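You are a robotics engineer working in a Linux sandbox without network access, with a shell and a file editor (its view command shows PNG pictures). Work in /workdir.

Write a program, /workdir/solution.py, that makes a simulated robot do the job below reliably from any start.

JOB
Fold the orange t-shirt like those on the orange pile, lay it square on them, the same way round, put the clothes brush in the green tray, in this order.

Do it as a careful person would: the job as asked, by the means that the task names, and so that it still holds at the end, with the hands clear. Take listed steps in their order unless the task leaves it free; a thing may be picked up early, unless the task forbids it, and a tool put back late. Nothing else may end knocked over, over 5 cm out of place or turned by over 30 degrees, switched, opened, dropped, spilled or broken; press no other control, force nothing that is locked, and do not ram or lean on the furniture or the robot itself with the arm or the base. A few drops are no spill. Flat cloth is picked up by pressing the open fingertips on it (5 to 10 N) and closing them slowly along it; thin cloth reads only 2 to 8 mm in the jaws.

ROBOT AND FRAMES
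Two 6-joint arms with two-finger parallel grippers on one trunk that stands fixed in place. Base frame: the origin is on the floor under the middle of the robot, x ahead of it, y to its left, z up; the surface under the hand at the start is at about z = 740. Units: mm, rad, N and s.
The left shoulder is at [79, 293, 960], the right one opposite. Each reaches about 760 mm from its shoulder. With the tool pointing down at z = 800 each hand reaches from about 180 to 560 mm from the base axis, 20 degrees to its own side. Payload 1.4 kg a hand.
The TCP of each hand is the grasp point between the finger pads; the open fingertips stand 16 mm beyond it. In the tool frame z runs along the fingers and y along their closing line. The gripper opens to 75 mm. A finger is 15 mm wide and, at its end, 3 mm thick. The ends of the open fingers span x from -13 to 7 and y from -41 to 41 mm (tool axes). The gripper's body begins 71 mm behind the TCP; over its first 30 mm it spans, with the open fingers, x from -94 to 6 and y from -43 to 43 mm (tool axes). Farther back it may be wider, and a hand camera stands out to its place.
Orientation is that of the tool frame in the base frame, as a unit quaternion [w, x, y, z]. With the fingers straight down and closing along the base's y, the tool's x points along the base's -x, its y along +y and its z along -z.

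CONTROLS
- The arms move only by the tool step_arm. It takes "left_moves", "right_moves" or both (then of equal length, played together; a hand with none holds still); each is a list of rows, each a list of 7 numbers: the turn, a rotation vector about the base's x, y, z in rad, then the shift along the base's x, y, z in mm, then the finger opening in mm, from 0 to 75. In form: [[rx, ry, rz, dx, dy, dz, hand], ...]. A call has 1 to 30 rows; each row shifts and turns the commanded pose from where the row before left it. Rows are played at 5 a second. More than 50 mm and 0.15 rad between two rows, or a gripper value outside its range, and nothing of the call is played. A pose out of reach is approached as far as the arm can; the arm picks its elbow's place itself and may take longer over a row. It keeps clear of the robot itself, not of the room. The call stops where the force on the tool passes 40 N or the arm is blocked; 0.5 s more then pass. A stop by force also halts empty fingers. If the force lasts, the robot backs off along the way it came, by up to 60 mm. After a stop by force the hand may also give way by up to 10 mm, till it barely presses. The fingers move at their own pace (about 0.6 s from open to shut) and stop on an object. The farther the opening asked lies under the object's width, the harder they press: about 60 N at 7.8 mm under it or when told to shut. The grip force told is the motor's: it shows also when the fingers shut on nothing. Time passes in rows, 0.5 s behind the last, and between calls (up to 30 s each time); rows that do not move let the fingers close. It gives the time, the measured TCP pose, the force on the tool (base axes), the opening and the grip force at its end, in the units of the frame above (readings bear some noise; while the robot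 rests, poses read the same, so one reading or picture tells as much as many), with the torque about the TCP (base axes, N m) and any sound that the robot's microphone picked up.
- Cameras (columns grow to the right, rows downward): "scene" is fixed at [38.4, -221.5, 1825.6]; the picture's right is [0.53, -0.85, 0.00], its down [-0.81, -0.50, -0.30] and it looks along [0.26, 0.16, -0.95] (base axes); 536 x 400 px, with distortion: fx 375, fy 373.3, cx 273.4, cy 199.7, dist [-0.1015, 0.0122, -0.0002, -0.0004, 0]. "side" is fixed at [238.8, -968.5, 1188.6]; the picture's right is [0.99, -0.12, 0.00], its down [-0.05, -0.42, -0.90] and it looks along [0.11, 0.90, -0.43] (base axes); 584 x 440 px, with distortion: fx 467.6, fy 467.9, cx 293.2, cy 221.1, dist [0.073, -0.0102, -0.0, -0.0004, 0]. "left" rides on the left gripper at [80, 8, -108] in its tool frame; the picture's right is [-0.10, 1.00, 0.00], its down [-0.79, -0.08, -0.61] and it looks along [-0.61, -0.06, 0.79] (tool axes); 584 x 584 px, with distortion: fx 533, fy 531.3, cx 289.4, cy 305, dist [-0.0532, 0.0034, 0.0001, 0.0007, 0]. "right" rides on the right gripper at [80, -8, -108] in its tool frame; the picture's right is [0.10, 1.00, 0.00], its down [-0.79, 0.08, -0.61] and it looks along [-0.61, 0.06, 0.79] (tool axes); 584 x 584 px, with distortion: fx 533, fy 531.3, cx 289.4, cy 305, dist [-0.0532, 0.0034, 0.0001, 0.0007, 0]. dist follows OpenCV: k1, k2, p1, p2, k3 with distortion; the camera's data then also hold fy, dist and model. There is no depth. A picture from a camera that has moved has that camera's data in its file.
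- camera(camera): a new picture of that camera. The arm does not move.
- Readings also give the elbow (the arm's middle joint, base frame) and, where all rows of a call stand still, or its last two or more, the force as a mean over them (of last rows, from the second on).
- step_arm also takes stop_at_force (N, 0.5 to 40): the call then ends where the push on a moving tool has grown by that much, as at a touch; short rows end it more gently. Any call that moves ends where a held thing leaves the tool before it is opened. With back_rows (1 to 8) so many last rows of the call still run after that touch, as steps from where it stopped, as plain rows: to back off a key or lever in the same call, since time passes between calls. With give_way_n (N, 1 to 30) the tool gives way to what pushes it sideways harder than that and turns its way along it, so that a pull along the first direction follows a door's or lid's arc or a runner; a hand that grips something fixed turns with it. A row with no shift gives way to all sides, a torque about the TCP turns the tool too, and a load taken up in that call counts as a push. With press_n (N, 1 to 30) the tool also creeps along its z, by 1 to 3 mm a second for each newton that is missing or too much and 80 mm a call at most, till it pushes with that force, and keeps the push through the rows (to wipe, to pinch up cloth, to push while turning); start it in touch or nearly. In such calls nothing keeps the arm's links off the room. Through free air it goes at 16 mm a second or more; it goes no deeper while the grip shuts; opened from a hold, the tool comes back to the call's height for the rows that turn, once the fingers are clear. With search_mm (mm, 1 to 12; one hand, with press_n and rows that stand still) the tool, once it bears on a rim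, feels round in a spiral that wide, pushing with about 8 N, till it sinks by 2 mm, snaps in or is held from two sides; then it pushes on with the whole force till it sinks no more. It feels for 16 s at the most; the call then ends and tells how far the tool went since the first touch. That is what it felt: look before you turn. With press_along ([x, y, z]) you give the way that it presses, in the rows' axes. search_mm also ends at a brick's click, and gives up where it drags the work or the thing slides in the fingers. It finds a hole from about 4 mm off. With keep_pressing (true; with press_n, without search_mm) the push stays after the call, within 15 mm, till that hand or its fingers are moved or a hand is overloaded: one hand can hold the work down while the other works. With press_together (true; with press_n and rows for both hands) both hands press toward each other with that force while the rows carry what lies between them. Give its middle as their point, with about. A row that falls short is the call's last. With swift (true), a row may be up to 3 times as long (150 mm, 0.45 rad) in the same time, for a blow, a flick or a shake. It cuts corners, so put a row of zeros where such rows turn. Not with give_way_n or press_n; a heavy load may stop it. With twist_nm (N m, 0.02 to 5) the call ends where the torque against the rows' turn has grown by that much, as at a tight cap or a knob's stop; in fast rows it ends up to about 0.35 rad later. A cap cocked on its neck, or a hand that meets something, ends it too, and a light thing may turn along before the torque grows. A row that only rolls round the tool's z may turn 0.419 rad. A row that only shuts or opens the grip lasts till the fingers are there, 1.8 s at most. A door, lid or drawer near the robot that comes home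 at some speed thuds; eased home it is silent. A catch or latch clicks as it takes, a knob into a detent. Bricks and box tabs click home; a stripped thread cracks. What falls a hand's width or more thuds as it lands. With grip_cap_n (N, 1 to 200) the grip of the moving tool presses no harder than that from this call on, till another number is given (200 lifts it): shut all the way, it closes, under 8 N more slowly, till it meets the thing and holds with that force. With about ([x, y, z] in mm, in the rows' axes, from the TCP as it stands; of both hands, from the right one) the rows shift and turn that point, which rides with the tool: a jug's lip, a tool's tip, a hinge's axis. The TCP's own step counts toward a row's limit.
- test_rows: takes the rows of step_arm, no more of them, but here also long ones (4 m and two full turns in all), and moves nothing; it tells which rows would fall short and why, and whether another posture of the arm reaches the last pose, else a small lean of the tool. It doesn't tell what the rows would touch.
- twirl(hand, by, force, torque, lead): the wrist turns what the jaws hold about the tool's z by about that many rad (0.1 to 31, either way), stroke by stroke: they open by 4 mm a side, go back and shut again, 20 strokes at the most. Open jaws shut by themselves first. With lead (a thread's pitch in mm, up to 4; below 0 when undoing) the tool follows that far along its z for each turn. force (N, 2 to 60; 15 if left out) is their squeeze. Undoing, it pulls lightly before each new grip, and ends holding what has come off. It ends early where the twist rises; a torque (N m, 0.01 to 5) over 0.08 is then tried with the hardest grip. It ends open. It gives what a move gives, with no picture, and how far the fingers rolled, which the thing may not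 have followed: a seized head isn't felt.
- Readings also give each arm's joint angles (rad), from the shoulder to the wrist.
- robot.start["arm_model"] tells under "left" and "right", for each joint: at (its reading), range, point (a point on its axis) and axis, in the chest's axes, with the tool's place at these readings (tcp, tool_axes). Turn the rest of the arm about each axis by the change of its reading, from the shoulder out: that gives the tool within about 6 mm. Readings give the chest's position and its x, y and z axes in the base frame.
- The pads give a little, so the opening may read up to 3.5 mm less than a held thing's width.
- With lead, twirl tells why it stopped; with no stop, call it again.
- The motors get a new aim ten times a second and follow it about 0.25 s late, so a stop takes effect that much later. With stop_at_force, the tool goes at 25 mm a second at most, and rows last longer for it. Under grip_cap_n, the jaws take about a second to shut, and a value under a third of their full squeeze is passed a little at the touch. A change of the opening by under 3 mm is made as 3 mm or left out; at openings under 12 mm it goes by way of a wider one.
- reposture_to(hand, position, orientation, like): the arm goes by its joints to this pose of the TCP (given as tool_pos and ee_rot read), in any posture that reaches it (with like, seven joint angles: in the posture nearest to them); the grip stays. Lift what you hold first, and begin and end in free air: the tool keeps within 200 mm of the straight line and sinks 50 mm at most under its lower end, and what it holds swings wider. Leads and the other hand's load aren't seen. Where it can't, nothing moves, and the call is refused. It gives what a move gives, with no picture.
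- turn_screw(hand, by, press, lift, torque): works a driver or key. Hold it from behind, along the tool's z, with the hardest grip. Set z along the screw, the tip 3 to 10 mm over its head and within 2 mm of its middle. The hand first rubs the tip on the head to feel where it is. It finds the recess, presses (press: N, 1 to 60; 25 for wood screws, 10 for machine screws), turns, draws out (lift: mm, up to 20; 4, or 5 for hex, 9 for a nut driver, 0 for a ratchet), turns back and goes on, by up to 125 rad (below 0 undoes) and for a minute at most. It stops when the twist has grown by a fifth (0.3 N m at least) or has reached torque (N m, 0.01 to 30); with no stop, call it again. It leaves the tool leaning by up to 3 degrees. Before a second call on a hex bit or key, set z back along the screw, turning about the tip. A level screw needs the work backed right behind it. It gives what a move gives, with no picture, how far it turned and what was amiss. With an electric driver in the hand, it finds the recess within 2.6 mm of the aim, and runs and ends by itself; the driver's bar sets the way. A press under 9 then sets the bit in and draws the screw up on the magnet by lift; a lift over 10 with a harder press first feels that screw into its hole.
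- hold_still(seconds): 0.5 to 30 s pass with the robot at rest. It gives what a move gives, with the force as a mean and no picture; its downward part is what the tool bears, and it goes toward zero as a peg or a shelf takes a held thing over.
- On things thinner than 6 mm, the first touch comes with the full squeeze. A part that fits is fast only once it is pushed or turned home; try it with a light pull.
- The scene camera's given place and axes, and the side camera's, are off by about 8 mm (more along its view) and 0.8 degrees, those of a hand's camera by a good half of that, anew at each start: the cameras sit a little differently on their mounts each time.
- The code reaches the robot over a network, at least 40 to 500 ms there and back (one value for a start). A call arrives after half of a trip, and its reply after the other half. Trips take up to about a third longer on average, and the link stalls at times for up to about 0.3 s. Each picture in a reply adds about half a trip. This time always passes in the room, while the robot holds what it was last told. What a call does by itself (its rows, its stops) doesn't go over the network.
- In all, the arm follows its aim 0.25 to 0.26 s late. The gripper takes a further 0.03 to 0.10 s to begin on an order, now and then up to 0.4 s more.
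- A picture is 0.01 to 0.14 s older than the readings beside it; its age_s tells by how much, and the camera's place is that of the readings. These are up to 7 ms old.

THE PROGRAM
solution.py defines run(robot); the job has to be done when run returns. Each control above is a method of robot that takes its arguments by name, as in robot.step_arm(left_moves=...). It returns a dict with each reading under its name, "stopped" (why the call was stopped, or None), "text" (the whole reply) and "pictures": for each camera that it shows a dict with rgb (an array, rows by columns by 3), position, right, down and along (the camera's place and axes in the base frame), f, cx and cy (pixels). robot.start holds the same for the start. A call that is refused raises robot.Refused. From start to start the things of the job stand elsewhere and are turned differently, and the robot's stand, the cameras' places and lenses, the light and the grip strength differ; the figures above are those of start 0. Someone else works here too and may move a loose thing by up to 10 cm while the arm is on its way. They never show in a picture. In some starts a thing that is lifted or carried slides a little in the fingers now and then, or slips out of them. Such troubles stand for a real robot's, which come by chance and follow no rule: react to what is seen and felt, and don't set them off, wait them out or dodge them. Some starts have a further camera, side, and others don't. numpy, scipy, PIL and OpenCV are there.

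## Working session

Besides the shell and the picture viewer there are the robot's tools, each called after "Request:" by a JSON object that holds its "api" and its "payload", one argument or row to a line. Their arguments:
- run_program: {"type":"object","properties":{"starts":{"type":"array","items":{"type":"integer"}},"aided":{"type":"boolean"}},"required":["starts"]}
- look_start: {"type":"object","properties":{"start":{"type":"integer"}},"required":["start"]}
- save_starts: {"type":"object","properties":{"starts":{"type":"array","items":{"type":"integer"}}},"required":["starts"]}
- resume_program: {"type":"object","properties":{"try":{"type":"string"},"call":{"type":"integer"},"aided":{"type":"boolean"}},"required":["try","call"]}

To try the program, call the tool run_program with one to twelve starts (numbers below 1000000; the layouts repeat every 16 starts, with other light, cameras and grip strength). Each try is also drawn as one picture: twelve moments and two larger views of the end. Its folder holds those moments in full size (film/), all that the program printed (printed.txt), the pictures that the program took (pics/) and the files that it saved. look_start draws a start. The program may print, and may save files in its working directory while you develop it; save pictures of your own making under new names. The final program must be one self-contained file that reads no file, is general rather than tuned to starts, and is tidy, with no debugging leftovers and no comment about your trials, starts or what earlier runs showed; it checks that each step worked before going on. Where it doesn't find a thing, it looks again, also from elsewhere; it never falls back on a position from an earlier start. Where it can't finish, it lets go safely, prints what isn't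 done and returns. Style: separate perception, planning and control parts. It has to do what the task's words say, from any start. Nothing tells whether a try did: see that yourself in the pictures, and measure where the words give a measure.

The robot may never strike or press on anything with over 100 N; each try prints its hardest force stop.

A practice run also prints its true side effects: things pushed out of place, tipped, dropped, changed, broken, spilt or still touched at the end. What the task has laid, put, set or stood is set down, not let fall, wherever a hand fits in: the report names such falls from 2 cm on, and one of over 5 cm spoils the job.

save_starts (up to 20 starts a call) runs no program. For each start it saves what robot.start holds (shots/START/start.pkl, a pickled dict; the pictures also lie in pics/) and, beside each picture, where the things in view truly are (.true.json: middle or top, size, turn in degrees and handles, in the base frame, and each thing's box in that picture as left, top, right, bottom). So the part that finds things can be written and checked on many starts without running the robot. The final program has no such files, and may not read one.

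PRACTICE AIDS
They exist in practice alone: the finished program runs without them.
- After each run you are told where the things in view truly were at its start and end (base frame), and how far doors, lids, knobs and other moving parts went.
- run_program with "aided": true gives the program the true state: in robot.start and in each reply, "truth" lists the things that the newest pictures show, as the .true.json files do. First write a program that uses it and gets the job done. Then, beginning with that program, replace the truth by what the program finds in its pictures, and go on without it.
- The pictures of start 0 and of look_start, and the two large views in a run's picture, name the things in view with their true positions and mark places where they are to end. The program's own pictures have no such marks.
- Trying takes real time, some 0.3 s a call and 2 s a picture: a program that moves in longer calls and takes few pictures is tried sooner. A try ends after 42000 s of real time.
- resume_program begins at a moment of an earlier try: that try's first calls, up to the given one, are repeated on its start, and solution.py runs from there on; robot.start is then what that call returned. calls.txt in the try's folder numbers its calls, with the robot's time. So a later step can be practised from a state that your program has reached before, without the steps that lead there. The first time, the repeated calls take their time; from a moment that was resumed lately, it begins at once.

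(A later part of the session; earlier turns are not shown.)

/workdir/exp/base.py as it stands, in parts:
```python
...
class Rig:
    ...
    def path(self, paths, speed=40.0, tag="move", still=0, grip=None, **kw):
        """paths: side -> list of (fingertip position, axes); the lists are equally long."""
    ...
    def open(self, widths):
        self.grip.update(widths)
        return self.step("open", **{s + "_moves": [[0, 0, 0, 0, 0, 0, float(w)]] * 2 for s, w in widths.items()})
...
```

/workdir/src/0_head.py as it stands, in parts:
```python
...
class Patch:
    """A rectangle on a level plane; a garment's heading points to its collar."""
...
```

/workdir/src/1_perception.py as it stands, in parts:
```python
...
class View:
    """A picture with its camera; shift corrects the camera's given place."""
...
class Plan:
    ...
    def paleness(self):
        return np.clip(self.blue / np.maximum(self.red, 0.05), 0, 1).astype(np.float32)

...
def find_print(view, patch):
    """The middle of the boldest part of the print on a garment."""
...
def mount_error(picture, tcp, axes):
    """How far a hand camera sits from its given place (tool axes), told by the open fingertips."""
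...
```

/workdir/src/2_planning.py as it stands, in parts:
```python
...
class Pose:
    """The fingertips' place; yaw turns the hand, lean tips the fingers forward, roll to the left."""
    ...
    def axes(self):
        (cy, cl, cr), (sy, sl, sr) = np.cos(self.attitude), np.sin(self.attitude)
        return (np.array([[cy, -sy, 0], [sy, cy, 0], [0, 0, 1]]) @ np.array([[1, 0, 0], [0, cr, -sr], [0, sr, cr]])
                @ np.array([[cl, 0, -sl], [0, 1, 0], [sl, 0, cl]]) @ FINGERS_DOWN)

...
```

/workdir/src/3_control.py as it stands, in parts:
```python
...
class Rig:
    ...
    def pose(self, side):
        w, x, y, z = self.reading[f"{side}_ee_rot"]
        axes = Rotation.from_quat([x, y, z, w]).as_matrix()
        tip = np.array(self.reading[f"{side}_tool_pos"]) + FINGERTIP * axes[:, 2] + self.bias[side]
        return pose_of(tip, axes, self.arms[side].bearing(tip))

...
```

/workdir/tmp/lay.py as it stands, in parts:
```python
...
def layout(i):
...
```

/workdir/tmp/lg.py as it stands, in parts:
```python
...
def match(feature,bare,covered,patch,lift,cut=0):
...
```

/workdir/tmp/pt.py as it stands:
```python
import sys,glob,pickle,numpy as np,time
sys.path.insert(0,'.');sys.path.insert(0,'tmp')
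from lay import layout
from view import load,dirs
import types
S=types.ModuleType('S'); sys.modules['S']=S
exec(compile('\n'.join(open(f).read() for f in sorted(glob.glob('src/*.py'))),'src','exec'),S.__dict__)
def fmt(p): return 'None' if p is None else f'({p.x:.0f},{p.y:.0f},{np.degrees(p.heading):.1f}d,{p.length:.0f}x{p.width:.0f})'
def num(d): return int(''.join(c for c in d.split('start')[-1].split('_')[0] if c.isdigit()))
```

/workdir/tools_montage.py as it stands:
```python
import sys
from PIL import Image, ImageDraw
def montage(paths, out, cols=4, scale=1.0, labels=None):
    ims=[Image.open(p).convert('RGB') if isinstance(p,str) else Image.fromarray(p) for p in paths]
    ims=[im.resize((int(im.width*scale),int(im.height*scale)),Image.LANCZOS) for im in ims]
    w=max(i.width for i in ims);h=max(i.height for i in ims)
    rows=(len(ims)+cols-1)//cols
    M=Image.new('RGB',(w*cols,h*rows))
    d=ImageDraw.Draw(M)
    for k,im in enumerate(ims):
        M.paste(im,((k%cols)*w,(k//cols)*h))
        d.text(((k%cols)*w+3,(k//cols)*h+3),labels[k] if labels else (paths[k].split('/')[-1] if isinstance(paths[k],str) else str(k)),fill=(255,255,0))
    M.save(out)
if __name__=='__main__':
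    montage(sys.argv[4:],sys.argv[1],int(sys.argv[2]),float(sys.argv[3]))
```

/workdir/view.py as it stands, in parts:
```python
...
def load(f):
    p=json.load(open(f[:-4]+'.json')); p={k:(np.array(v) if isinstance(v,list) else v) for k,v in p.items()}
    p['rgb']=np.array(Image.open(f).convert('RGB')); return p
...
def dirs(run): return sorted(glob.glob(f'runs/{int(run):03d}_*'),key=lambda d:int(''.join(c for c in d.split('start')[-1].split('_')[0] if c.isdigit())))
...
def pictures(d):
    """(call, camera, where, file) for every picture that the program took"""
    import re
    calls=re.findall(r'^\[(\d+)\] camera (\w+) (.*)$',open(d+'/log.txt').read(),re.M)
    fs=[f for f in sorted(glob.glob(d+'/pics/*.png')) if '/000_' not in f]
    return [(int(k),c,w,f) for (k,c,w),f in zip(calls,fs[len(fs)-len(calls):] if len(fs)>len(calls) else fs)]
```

```bash
cd /workdir && cat > tmp/pc.py <<'E'
import sys,re,ast,numpy as np,cv2
sys.path.insert(0,'.');sys.path.insert(0,'tmp')
from pt import *
from view import pictures,top
from tools_montage import montage
def I(a): return ','.join(f'{x:.0f}' for x in np.ravel(a))
ims=[];lab=[]
for run in sys.argv[1:2]:
  for d in dirs(run):
    n=num(d); pl=layout(n%16)['folded orange t-shirt']; pc=np.array(pl['centre'][:2]); th=np.radians(pl['yaw']+90); F=np.array([[np.cos(th),np.sin(th)],[-np.sin(th),np.cos(th)]])
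    P=pictures(d); L=open(d+'/log.txt').read().split('\n')
    i=next(i for i,p in enumerate(P) if p[1]=='right'); k,_,_,f=P[i]; sc=load(P[i-1][3])
    j=next(j for j,l in enumerate(L) if l.startswith(f'[{k}] ')); m=re.search(r'r\d+ \[([-\d ]+)\] \[([-\d ]+)\] F=(.*?\])',L[j-1])
    tip=np.array(m[1].split(),float); att=np.radians(np.array(m[2].split(),float)); pose=S.Pose(tip,*att)
    mount=S.mount_error(load(f),pose.tcp,pose.axes)
    logo=S.find_print(S.View(sc),S.Patch(*pc,th,260,260,781.)); true=pc+F[0]*-25
    cal=re.findall(r'-?[\d.]+',next(l for l in L if 'touch_print right' in l and l.startswith('   >')))[3:5]
    print(n,'cam',I(sc['position']),'tip',I(tip),m[2],m[3],'mount',None if mount is None else I(mount),'true scene err',I(true-logo[:2]),'found',cal,'tip-true logo',I(tip[:2]-true))
    if str(n) in sys.argv[2].split(','): ims.append(cv2.resize(load(f)['rgb'],(400,400))); lab.append(str(n))
montage(ims,'tmp/a.png',4,1,lab)
E
python3 tmp/pc.py 024 77,78,71,69
```

```text
67 cam 159,-59,1860 tip 466,-166,778 4 4 0 [ 0 -1  6] mount -6,4,5 true scene err 5,-2 found ['-3.', '-1.'] tip-true logo -5,2
68 cam 487,-72,1897 tip 444,-371,774  5  5 -1 [0 0 8] mount -4,8,2 true scene err 8,7 found ['3.', '3.'] tip-true logo -9,-7
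69 cam 148,-122,2240 tip 363,-325,775 2 5 0 [-2  0  8] mount -1,1,3 true scene err -5,2 found ['-11.', '-1.'] tip-true logo 4,-6
71 cam 428,298,1864 tip 366,-174,777 8 5 0 [-2 -2  4] mount -2,4,-1 true scene err -10,-7 found ['-15.', '-14.'] tip-true logo 9,6
72 cam 140,-248,1837 tip 307,-319,776 -5  5  0 [-2  1  4] mount -1,-4,7 true scene err 3,-0 found ['-4.', '-5.'] tip-true logo -1,-1
73 cam 589,-19,1865 tip 438,-232,776 4 5 0 [0 0 6] mount -1,-3,-0 true scene err -8,18 found ['-13.', '13.'] tip-true logo 9,-17
74 cam 612,-52,1836 tip 405,-325,775 -3  5  0 [ 0 -2  7] mount 2,2,3 true scene err -2,8 found ['-6.', '8.'] tip-true logo -3,-9
75 cam 326,-67,1877 tip 373,-217,776 0 5 0 [0 1 6] mount 4,-2,-0 true scene err 7,-2 found ['0.', '-6.'] tip-true logo -6,1
76 cam 529,-15,1852 tip 398,-331,774 3 4 0 [0 0 6] mount 4,-4,-11 true scene err 15,12 found ['10.', '10.'] tip-true logo -15,-10
77 cam 267,16,1920 tip 368,-205,774 1 5 0 [0 0 7] mount 10,4,-6 true scene err -9,-16 found ['-16.', '-32.'] tip-true logo 5,16
78 cam 36,-181,1797 tip 306,-208,776 7 5 0 [-1  1  6] mount 6,-1,-14 true scene err 6,-11 found ['-1.', '-23.'] tip-true logo -7,9
79 cam 160,-194,1868 tip 348,-344,775 1 5 0 [0 0 7] mount 2,0,-2 true scene err 23,-20 found ['16.', '-29.'] tip-true logo -22,19
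```

View /workdir/tmp/a.png

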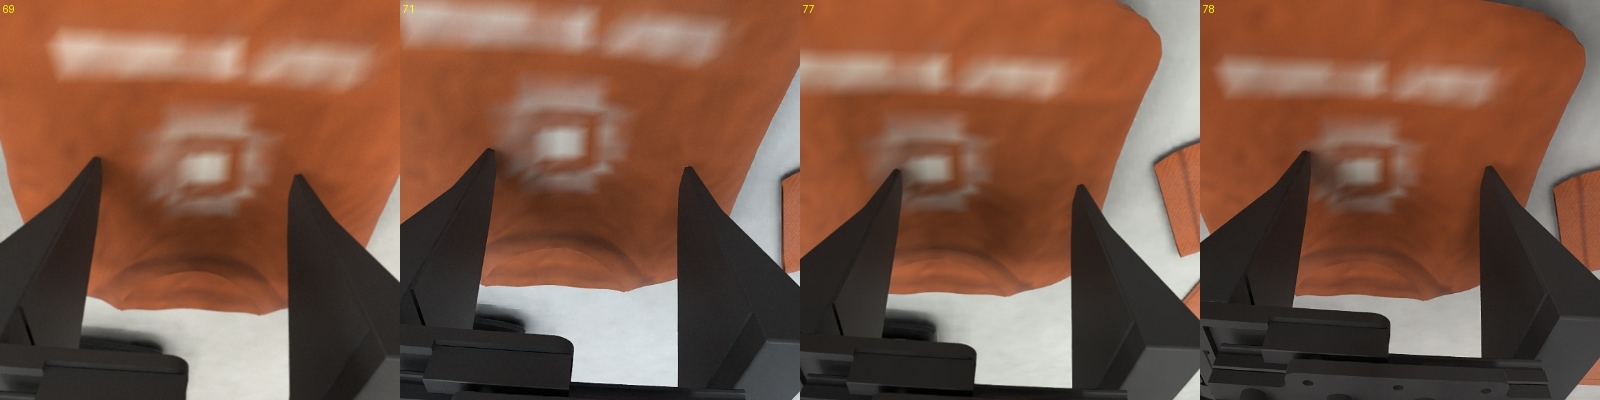

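```bash
cd /workdir && cat > tmp/pc2.py <<'E'
import sys,re,ast,numpy as np,cv2
sys.path.insert(0,'.');sys.path.insert(0,'tmp')
from pt import *
from view import pictures,top
from tools_montage import montage
from scipy import ndimage
def I(a): return 'None' if a is None else ','.join(f'{x:.0f}' for x in np.ravel(a)[:2])
Plan,Patch=S.Plan,S.Patch
def err(scene,close,spot,level,size):
    near = Plan(close, Patch(*spot[:2], 0.0, size, size, spot[2]), 0.5)
    clear = ndimage.binary_erosion(near.red > 0.55 * np.percentile(near.red[near.seen], 70), iterations=6).astype(np.float32)
    pale = cv2.GaussianBlur(near.paleness() * clear, (0, 0), 5) / (cv2.GaussianBlur(clear, (0, 0), 5) + 1e-6)
    pale, clear = pale[::2, ::2], clear[::2, ::2]
    far = Plan(scene, Patch(*spot[:2], 0.0, size+100, size+100, level), 1.0).paleness()
    best = (0.0, None,0)
    for degrees in range(-8, 9, 2):
        turn = cv2.getRotationMatrix2D((size/2,size/2), degrees, 1.0)
        scores = cv2.matchTemplate(far, cv2.warpAffine(pale, turn, pale.shape), cv2.TM_CCOEFF_NORMED, mask=cv2.warpAffine(clear, turn, pale.shape, flags=cv2.INTER_NEAREST))
        scores = np.nan_to_num(scores, posinf=0, neginf=0)
        if scores.max() > best[0]:
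            best = (scores.max(), np.array([*(50 - np.array(np.unravel_index(scores.argmax(), scores.shape))), 0.0]),degrees)
    return best,near,far
ims=[];lab=[];R=[]
for run in sys.argv[1].split(','):
  for d in dirs(run):
    n=num(d); pl=layout(n%16)['folded orange t-shirt']; pc=np.array(pl['centre'][:2]); th=np.radians(pl['yaw']+90); F=np.array([[np.cos(th),np.sin(th)],[-np.sin(th),np.cos(th)]])
    P=pictures(d); L=open(d+'/log.txt').read().split('\n')
    i=next(i for i,p in enumerate(P) if p[1]=='right'); k,_,_,f=P[i]; sc=S.View(load(P[i-1][3]))
    j=next(j for j,l in enumerate(L) if l.startswith(f'[{k}] ')); m=re.search(r'r\d+ \[([-\d ]+)\] \[([-\d ]+)\] F=(.*?\])',L[j-1])
    tip=np.array(m[1].split(),float)+.5*np.sign(np.array(m[1].split(),float)); att=np.radians(np.array(m[2].split(),float)); pose=S.Pose(tip,*att)
    mount=S.mount_error(load(f),pose.tcp,pose.axes); close=S.View(load(f),pose.axes@(np.zeros(3) if mount is None else mount))
    logo=S.find_print(sc,S.Patch(*pc,th,260,260,tip[2]-3)); true=pc+F[0]*-25; e0=true-logo[:2]
    out=f'{n} L{n%16} off {I(tip[:2]-true)} mount {mount is not None}'; r=[]
    for size in (130,100,80):
        b,near,far=err(sc,close,tip,tip[2]-3,size); out+=f' | {b[0]:.2f} {I(b[1][:2]-e0)} {b[2]}d'; r.append(b[1][:2]-e0)
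        if size==130 and str(n) in sys.argv[2].split(','):
            ims.append(np.clip(np.dstack([near.red,near.green,near.blue])[::-1,::-1]*160,0,255).astype(np.uint8)); lab.append(str(n))
    print(out); R.append(r)
print(np.mean(R,0).round(1),np.std(R,0).round(1))
montage(ims,'tmp/a.png',4,1,lab)
E
python3 tmp/pc2.py 022,023,024 77,78,71,69
```

```text
33 L1 off -11,-21 mount True | 0.90 -5,-7 0d | 0.94 -4,-7 -2d | 0.95 -4,-7 -4d
34 L2 off 11,17 mount True | 0.90 -4,-7 0d | 0.97 -5,-3 0d | 0.98 -6,-3 -2d
35 L3 off 3,2 mount True | 0.96 -3,0 6d | 0.97 -3,0 6d | 0.98 -4,0 6d
36 L4 off -22,-0 mount True | 0.91 -7,-7 -4d | 0.94 -6,-8 -4d | 0.96 -6,-7 -4d
37 L5 off -9,1 mount True | 0.95 -4,-7 -2d | 0.96 -5,-7 -2d | 0.95 -5,-7 0d
38 L6 off 15,-4 mount True | 0.92 -5,-4 6d | 0.94 -7,-4 8d | 0.96 -7,-2 2d
39 L7 off -11,-16 mount True | 0.83 -7,-10 0d | 0.90 -6,-10 -2d | 0.90 -6,-10 -4d
41 L9 off 6,3 mount True | 0.94 -7,-4 2d | 0.96 -8,-4 0d | 0.97 -8,-5 4d
42 L10 off -15,6 mount True | 0.94 -6,-2 0d | 0.97 -5,-3 0d | 0.96 -5,-2 0d
44 L12 off -8,-3 mount True | 0.93 -4,-5 -4d | 0.95 -4,-5 -6d | 0.95 -4,-5 -6d
46 L14 off 4,2 mount True | 0.93 -5,-8 -2d | 0.95 -6,-7 -4d | 0.97 -7,-8 -2d
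47 L15 off 5,-0 mount True | 0.96 -5,-7 0d | 0.97 -5,-7 -2d | 0.97 -6,-7 -2d
51 L3 off -14,7 mount True | 0.95 -7,0 4d | 0.97 -6,0 4d | 0.95 -6,0 6d
52 L4 off 1,2 mount True | 0.95 -5,-6 -4d | 0.97 -6,-6 -4d | 0.98 -7,-6 -6d
53 L5 off 11,10 mount True | 0.95 -6,-4 -2d | 0.97 -7,-4 -4d | 0.98 -6,-5 0d
54 L6 off -11,-15 mount True | 0.88 -6,-4 4d | 0.91 -6,-4 4d | 0.91 -6,-4 2d
55 L7 off -1,-10 mount True | 0.90 -5,-12 -2d | 0.93 -6,-12 -4d | 0.96 -7,-12 -8d
56 L8 off 6,8 mount True | 0.96 -3,-5 4d | 0.97 -4,-5 4d | 0.98 -5,-5 2d
58 L10 off -1,22 mount True | 0.86 -6,-9 -2d | 0.98 -5,-3 2d | 0.98 -6,-3 2d
60 L12 off 2,-5 mount True | 0.94 -5,-4 -6d | 0.96 -5,-5 -6d | 0.97 -7,-5 -6d
61 L13 off -2,4 mount True | 0.86 -7,-14 -2d | 0.93 -8,-12 -2d | 0.95 -10,-12 -4d
63 L15 off -9,4 mount True | 0.92 -5,-8 0d | 0.97 -4,-8 0d | 0.97 -4,-8 0d
67 L3 off -5,1 mount True | 0.97 -6,-0 6d | 0.98 -6,-0 6d | 0.98 -6,-0 6d
68 L4 off -9,-7 mount True | 0.96 -4,-6 -4d | 0.96 -5,-6 -4d | 0.96 -5,-7 -4d
69 L5 off 4,-6 mount True | 0.95 -5,-6 -2d | 0.96 -6,-6 -4d | 0.97 -7,-6 -2d
71 L7 off 9,6 mount True | 0.88 -4,-10 0d | 0.94 -6,-8 -4d | 0.97 -7,-9 -4d
72 L8 off -1,-2 mount True | 0.96 -6,-6 2d | 0.97 -6,-6 2d | 0.98 -7,-6 2d
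73 L9 off 9,-17 mount True | 0.95 -4,-6 2d | 0.96 -5,-6 0d | 0.97 -6,-7 4d
74 L10 off -3,-9 mount True | 0.96 -4,-5 -2d | 0.97 -4,-5 -2d | 0.97 -5,-5 -2d
75 L11 off -6,1 mount True | 0.93 -6,-6 -2d | 0.95 -6,-6 -2d | 0.95 -6,-7 0d
76 L12 off -15,-10 mount True | 0.91 -5,-5 -2d | 0.95 -3,-5 -4d | 0.94 -4,-5 -4d
77 L13 off 5,16 mount True | 0.90 -4,-18 -2d | 0.94 -6,-12 -2d | 0.97 -8,-12 -2d
78 L14 off -7,9 mount True | 0.91 -5,-11 -2d | 0.96 -6,-9 0d | 0.96 -7,-9 -2d
79 L15 off -22,19 mount True | 0.97 -4,-10 -2d | 0.97 -4,-5 0d | 0.98 -4,-5 0d
[[-5.1 -6.5]
 [-5.4 -5.8]
 [-6.  -5.9]] [[1.1 3.7]
 [1.2 3. ]
 [1.4 3.1]]
```

```bash
cd /workdir && grep -n "slide<slide\|> find shirt\|NOTE" runs/024_start67/log.txt | cut -c1-200 | tail -12; cat tmp/t_plan.py; python3 tmp/t_plan.py 3 4 6 7 9 8 14 2>&1 | cut -c1-250
```

```text
28:[17] slide<slide<stack_shirt t=33.4 cpu=0.0 | l4 [439 309 736] [51 14 -4] F=[4 2 7] w=0.0 | r4 [618  30 753] [ 79  39 -14] F=[-8 -4  5] w=0.0
29:[18] rise<slide<slide<stack_shirt t=34.6 cpu=0.0 | l3 [412 307 799] [51  9  0] F=[ 1  0 -3] w=0.0 | r3 [614  26 812] [ 79  40 -14] F=[-4 -1 -3] w=0.0
34:   > find shirt (530,186,742 -94.9d 380x292)
68:   > find shirt (542,196,742 -88.8d 385x198)
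72:   > find shirt (478,199,742 -98.8d 380x292)
89:   > find shirt (507,193,742 -98.5d 378x140)
95:[59] slide<slide<stack_shirt t=148.3 cpu=0.1 | l1 [535 334 747] [-99  10   0] F=[ 4 -1  0] w=74.6 | r1 [487  99 755] [-1 24  5] F=[-7 -5  9] w=0.0
96:[60] grip<press<slide<slide<stack_shirt t=150.3 cpu=0.0 | l7 [535 333 744] [-99  10   0] F=[ 0 -2  8] w=74.6 | r7 [488  99 755] [-1 24  5] F=[-7 -6  8] w=0.0
97:[61] grip<press<slide<slide<stack_shirt t=151.5 cpu=0.0 | l3 [535 334 744] [-99  10   0] F=[-4 -1  7] w=74.6 | r3 [488  99 755] [-1 24  5] F=[-5 -6  6] w=0.0
98:[62] slide<slide<stack_shirt t=157.2 cpu=0.0 | l25 [384 191 743] [-20  10   1] F=[0 3 8] w=74.4 | r25 [606 104 759] [ 75  44 -18] F=[3 3 6] w=0.0
99:[63] rise<slide<slide<stack_shirt t=158.4 cpu=0.0 | l3 [383 190 810] [-20  10   1] F=[ 0  0 -2] w=74.8 | r3 [601  97 815] [ 76  43 -18] F=[ 9  6 -1] w=0.0
104:   > find shirt (523,143,742 -21.3d 374x140)
from pt import *
sys.path.insert(0,'exp')
import base
np.set_printoptions(suppress=True,precision=0,linewidth=200)
def truth_patches(i):
    L=layout(i); t=L['orange shop t-shirt']; c=np.array(t['own_corners']); n=np.array(t['neck']); hem=(c[0]+c[1])/2
    h=np.arctan2(*(n-hem)[[1,0]]); m=hem+S.direction(h)*190.5
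    shirt=S.Patch(m[0],m[1],h,381,296)
    p=L['folded orange t-shirt']; pile=S.Patch(*p['centre'][:2],np.radians(p['yaw']+90),199,180,781)
    b=L['clothes brush']; brush=S.Patch(*b['centre'][:2],np.radians(b['yaw']+90),120,38,740)
    b=L['green tray']; tray=S.Patch(*b['centre'][:2],np.radians(b['yaw']+90),170,84,744)
    return shirt,pile,brush,tray
def worst(arms,stages):
    m=1e9
    for st in S.in_steps(stages,40):
        o=None
        for s,p in st.items():
            m=min(m,arms[s].margins(p,o).min()); o=p
    return round(m)
def att(st): return ' '.join(str(np.degrees(p.attitude).round().astype(int)) for p in st.values())
if __name__=='__main__':
  for i in map(int,sys.argv[1:]):
    st=pickle.load(open(f'shots/{i}/start.pkl','rb'))
    arms={s:S.Arm(st['arm_model'][s],np.array(st['chest position'])) for s in S.SIDES}
    shirt,pile,brush,tray=truth_patches(i)
    t0=time.time()
    cw=S.crosswise_place(arms,shirt)
    sl=S.plan_slide(arms,shirt,cw,S.shirt_holds(shirt),10)
    print(i,fmt(shirt),'cw',fmt(cw),'slide',worst(arms,sl),att(sl[0]),att(sl[-1]))
    cur=cw
    for k,sg in enumerate((-1,1)):
        pin=S.fitted(arms,S.fold_pinches(cur,S.SIDE_FOLDS[k].line,shirt.width),S.LEVEL_JAWS)
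        lift,lay=S.plan_side_fold(arms,pin,sg*cur.across,S.SIDE_FOLDS[k])
        print('   fold',att(pin),'top',att(lift[-1]),'end',att(lay[-1]),worst(arms,lift+lay))
        cur=cur.moved(across=sg*S.SIDE_FOLDS[k].overrun)
    strip=S.replace(cur,width=150)
    lw=S.lengthwise_place(arms,strip,pile,shirt.x-shirt.length/2)
    sl=S.plan_slide(arms,strip,lw,S.strip_holds(strip))
    hold=S.fitted(arms,S.middle_hold(lw,S.HOLD_SPAN),S.LEVEL_JAWS)
    print('   lw',fmt(lw),worst(arms,sl),att(sl[0]),att(sl[-1]),'hold',att(hold))
    lift,carry,lay,leave=S.plan_half_fold(arms,lw,pile,np.zeros(2))
    print('   half',[worst(arms,x) for x in (lift,carry,lay,leave)],'beyond',round(pile.local((lay[0]['left'].tip+lay[0]['right'].tip)/2)[0]),att(lift[-1]),att(lay[0]),att(lay[-1]),'cpu',round(time.time()-t0,1))
3 (577,185,-178.1d,381x296) cw (532,170,-90.0d,381x296) slide 8 [-38  37   8] [-9 15  3] [50 10  0] [ 77  41 -14]
   fold [-90   0   0] [90  7  0] top [-91  -1  19] [ 88  38 -25] end [-90   0   0] [90  7  0] 8
   fold [-90   0   0] [86 42 -1] top [-90   0   0] [86 42 -1] end [-90   0   0] [85 45 -3] 8
   lw (532,80,-10.0d,381x150) 8 [-90  10   0] [-6 24  5] [-10  10   0] [ 73  42 -20] hold [-100   34    0] [80 34  0]
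   half [8, 8, 8, 59] beyond 149 [-96  58  12] [80 59  0] [-84  60  32] [ 91  58 -32] [-86  43  18] [ 94  43 -18] cpu 1.2
4 (577,-15,-178.1d,381x296) cw (532,-30,-90.0d,381x296) slide 8 [-59  42  17] [-29  10   0] [28 10  0] [58 23 -5]
   fold [-90   0   0] [90  0  0] top [-90  17  23] [ 90  11 -21] end [-90   0   0] [90  0  0] 8
   fold [-90  15   0] [90 12 -1] top [-90  15   0] [90 12 -1] end [-90  17   3] [90 14 -4] 8
   lw (532,-30,0.0d,381x150) 8 [-90  10   0] [-24  10   0] [ 0 10  0] [65 36 -9] hold [-90  34   0] [90 34  0]
   half [8, 7, 7, 8] beyond 100 [-90  59   0] [90 59  0] [-73  79  65] [ 80  51 -24] [-86  46  27] [82 34  5] cpu 1.6
6 (577,85,-178.1d,381x296) cw (532,70,-90.0d,381x296) slide 8 [-49  40  10] [-19  10   0] [39 10  0] [69 30 -9]
   fold [-90   0   0] [90  0  0] top [-91   8  21] [ 90  22 -24] end [-90   0   0] [90  0  0] 8
   fold [-90   0   0] [88 28 -1] top [-90   0   0] [88 28 -1] end [-90   1   2] [87 30 -4] 8
   lw (532,70,-10.0d,381x150) 8 [-90  10   0] [-10  11   0] [-10  10   0] [ 69  42 -16] hold [-100   34    0] [80 34  0]
   half [8, 8, 8, 8] beyond 120 [-97  59  13] [80 59  0] [-91  60  65] [ 81  59 -24] [-98  43  18] [ 82  43 -18] cpu 1.3
7 (477,185,-178.1d,381x296) cw (432,170,-90.0d,381x296) slide 8 [-37  14   1] [-3 10  0] [51 10  0] [85 21 -5]
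   fold [-90   0   0] [90  0  0] top [-90   0   1] [90 38 -3] end [-90   0   0] [90  0  0] 8
   fold [-90   0   0] [90  8  0] top [-90   0   0] [90  8  0] end [-90   0   0] [90 11 -2] 8
   lw (432,140,-20.0d,381x150) 8 [-90  10   0] [ 7 10  0] [-20   0   0] [77 32 -6] hold [-110   34    0] [70 34  0]
   half [8, 8, 8, 34] beyond 150 [-100   55   15] [70 59  0] [-83  59  18] [ 97  59 -18] [-83  43  18] [ 97  43 -18] cpu 0.7
9 (577,135,-178.1d,381x296) cw (532,120,-90.0d,381x296) slide 8 [-43  38   9] [-14  10   0] [44 10  0] [ 73  35 -11]
   fold [-90   0   0] [90  0  0] top [-91   3  20] [ 89  28 -25] end [-90   0   0] [90  0  0] 8
   fold [-90   0   0] [87 35 -1] top [-90   0   0] [87 35 -1] end [-90   0   0] [86 38 -3] 8
   lw (532,60,-10.0d,381x150) 8 [-90  10   0] [-9 17  3] [-10  10   0] [ 70  42 -14] hold [-100   34    0] [80 34  0]
   half [8, 8, 8, 32] beyond 149 [-98  59  13] [80 59  0] [-86  60  29] [ 91  58 -26] [-87  43  18] [ 93  43 -18] cpu 1.2
8 (427,35,-178.1d,381x296) cw (457,20,-90.0d,381x296) slide 7 [-58  10   0] [-18   0  -1] [30 10  0] [70 10  0]
   fold [-90   0   0] [90  0  0] top [-90   5   8] [90  8 -9] end [-90   0   0] [90  0  0] 8
   fold [-90   0   0] [90  0  0] top [-90   0   0] [90  0  0] end [-90   0   0] [90  0  0] 32
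   lw (402,20,-20.0d,381x150) 7 [-90  10   0] [-4 10  0] [-21 -13   0] [66 10  0] hold [-110   34    0] [70 34  0]
   half [8, 8, 8, 7] beyond 149 [-109   59    5] [70 59  0] [-92  61  27] [ 78  53 -11] [-93  43  18] [78 33 10] cpu 0.6
14 (427,135,-178.1d,381x296) cw (442,120,-90.0d,381x296) slide 7 [-44  10   0] [-6 -2  0] [44 10  0] [82 17 -3]
   fold [-90   0   0] [90  0  0] top [-90   0   3] [ 90  17 -12] end [-90   0   0] [90  0  0] 8
   fold [-90   0   0] [90  0  0] top [-90   0   0] [90  0  0] end [-90   0   0] [90  3 -1] 8
   lw (387,120,-20.0d,381x150) 7 [-90  10   0] [ 6 10  0] [-20 -19   0] [76 21 -3] hold [-110   34    0] [70 34  0]
   half [8, 8, 8, 7] beyond 150 [-104   55   12] [70 59  0] [-83  59  18] [ 93  57 -13] [-83  43  15] [92 38 -9] cpu 0.6
```

```bash
cd /workdir && cat > tmp/mp2.py <<'E'
import sys,re,ast,numpy as np
sys.path.insert(0,'.');sys.path.insert(0,'tmp')
from view import *
def I(a): return ','.join(f'{x:.0f}' for x in np.ravel(a))
def hands(l): 
    return {m[0]:(np.array(m[1].split(),float),np.array(m[2].split(),float),float(m[3])) for m in re.findall(r'\| ([lr])\d+ \[([-\d ]+)\] \[([-\d ]+)\] F=\[[-\d ]+\] w=([\d.]+)',l)}
rows=[]
for run in sys.argv[1:]:
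  for d in dirs(run):
    n=int(d.split('start')[-1]); L=[l for l in open(d+'/log.txt').read().split('\n') if ' t=' in l]; out={'l':'','r':''}
    for i,l in enumerate(L):
        if re.match(r'\[\d+\] pinch<take',l) and not re.match(r'\[\d+\] pinch<take',L[i+1]):
            j=i
            while re.match(r'\[\d+\] pinch<take',L[j-1]): j-=1
            if 'hang<pinch' in L[j-1]: j-=1
            a,b=hands(L[j]),hands(l)
            for s in b:
                y=np.radians(a[s][1][0]); F=np.array([[np.cos(y),np.sin(y)],[-np.sin(y),np.cos(y)]])
                out[s]+=f" {'M' if 'lay_on' in l else ''}{(F@(b[s][0]-a[s][0])[:2])[1]:+.0f}/{b[s][2]}"
    rows.append((n%16,f'{run} {n} L{n%16} L:{out["l"]:46s} R:{out["r"]}'))
for r in sorted(rows): print(r[1])
E
python3 tmp/mp2.py 022 023 024
```

```text
022 33 L1 L: +9/3.6 +9/2.3 +8/3.2 M+12/8.4                 R: -4/4.6 +3/4.2 M-8/6.3
022 34 L2 L: +4/4.8 +4/3.8 M+6/7.0                         R: -6/3.5 -2/5.1 M-7/7.4
022 35 L3 L: -4/4.0 -4/3.6 M-16/4.3 M+9/51.5               R: -5/4.0 +3/3.6 M-6/6.1
023 51 L3 L: -4/3.0 -5/2.7 M-13/4.3 M-24/3.2 M-20/4.6      R: -1/3.2 +4/3.5 M-2/7.0
024 67 L3 L: -5/3.4 -4/3.8 M-12/3.6 M-9/3.6 M-12/5.0       R: -8/4.4 +6/4.8 M-1/6.4
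022 36 L4 L: +12/3.1 +7/4.2 M+8/7.3                        R: -1/3.4 +5/3.9 M-9/7.0
023 52 L4 L: +8/4.5 +6/5.5 M+7/6.6                         R: +4/4.4 +4/4.5 M-11/7.0
024 68 L4 L: +9/2.9 +9/1.9 +9/3.7 M+10/7.6                 R: +4/3.4 +4/4.1 M-9/7.1
022 37 L5 L: -5/4.7 -6/3.1 M-4/6.8                         R: -2/3.4 +1/5.0 M-4/7.4
023 53 L5 L: -3/3.7 -3/3.0 M-8/4.8 M-9/6.3                 R: -1/4.4 +2/3.3 M-6/6.7
024 69 L5 L: -6/3.8 -4/4.1 M-7/6.1                         R: -2/4.6 +3/4.6 M-6/7.2
022 38 L6 L: -5/4.2 -3/4.5 M-11/7.0                        R: -0/4.0 +4/0.0 +4/3.0 M-3/6.0
023 54 L6 L: -5/2.9 -3/4.8 M-2/6.6                         R: +1/2.9 +2/3.3 M-1/5.1 M+1/6.8
022 39 L7 L: -0/2.9 -3/3.0 M-16/5.0 M-17/4.1 M-15/3.2 M-19/3.5 R: +2/3.4 +5/3.2 M-3/6.2
023 55 L7 L: -6/3.0 -4/4.1 M-15/6.7                        R: +3/3.3 +7/3.7 M-3/6.7
024 71 L7 L: -5/4.6 -4/4.0 M-1/6.3                         R: +2/4.0 +7/4.6 M-4/6.9
023 56 L8 L: +7/4.4 +4/3.2 M+2/6.4                         R: -3/4.8 -2/3.6 M-1/7.2
024 72 L8 L: +6/4.4 +6/6.3 M+7/7.4                         R: -2/5.2 -1/5.5 M-0/7.4
022 41 L9 L: -0/6.8 -0/3.2 M-5/8.4                         R: +2/4.8 +5/3.2 M-2/7.6
024 73 L9 L: +2/3.4 +2/3.4 M-5/6.8                         R: -6/4.2 +7/3.4 M-4/6.5
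022 42 L10 L: +3/2.9 +3/4.6 M+2/7.4                         R: -2/3.4 -0/4.8 M-5/7.2
023 58 L10 L: +3/3.6 +3/4.2 M-2/7.4                         R: -2/4.4 -0/4.9 M-6/7.8
024 74 L10 L: +6/3.1 +4/3.1 M+4/6.8                         R: -4/3.7 -2/3.4 M-6/6.8
024 75 L11 L: +8/4.2 +8/4.2 M+10/7.0                        R: -1/4.5 +9/3.8 M-5/7.7
022 44 L12 L: +11/3.2 +9/4.0 M+7/7.9                        R: -2/3.4 +6/4.1 M-13/7.4
023 60 L12 L: +9/3.1 +7/3.1 M+4/6.4                         R: -1/3.4 +3/3.4 M-11/6.7
024 76 L12 L: +10/4.2 +9/3.0 M+5/7.5                        R: -1/4.5 +5/3.8 M-7/7.2
023 61 L13 L: +5/3.6 +3/3.4 M-1/6.5                         R: +2/2.9 +1/3.1 M-7/5.5
024 77 L13 L: +2/4.5 +1/4.2 M-5/6.7                         R: +1/4.2 +5/3.8 M-4/6.1
022 46 L14 L: +8/3.9 +8/4.5 M+5/7.9                         R: -0/4.2 +6/3.8 M-7/6.2
024 78 L14 L: +8/2.9 -2/5.1 M+2/8.0                         R: -1/5.4 +6/3.2 M-5/8.0
022 47 L15 L: +3/3.1 +5/5.1 M+14/7.0                        R: -7/5.1 -6/5.1 M-8/7.0
023 63 L15 L: +6/4.1 +7/4.1 M+8/6.5                         R: -8/5.1 -6/4.4 M-5/6.5
024 79 L15 L: +5/4.7 +7/3.1 M+10/7.1                        R: -7/4.7 -6/3.7 M-7/7.4
```

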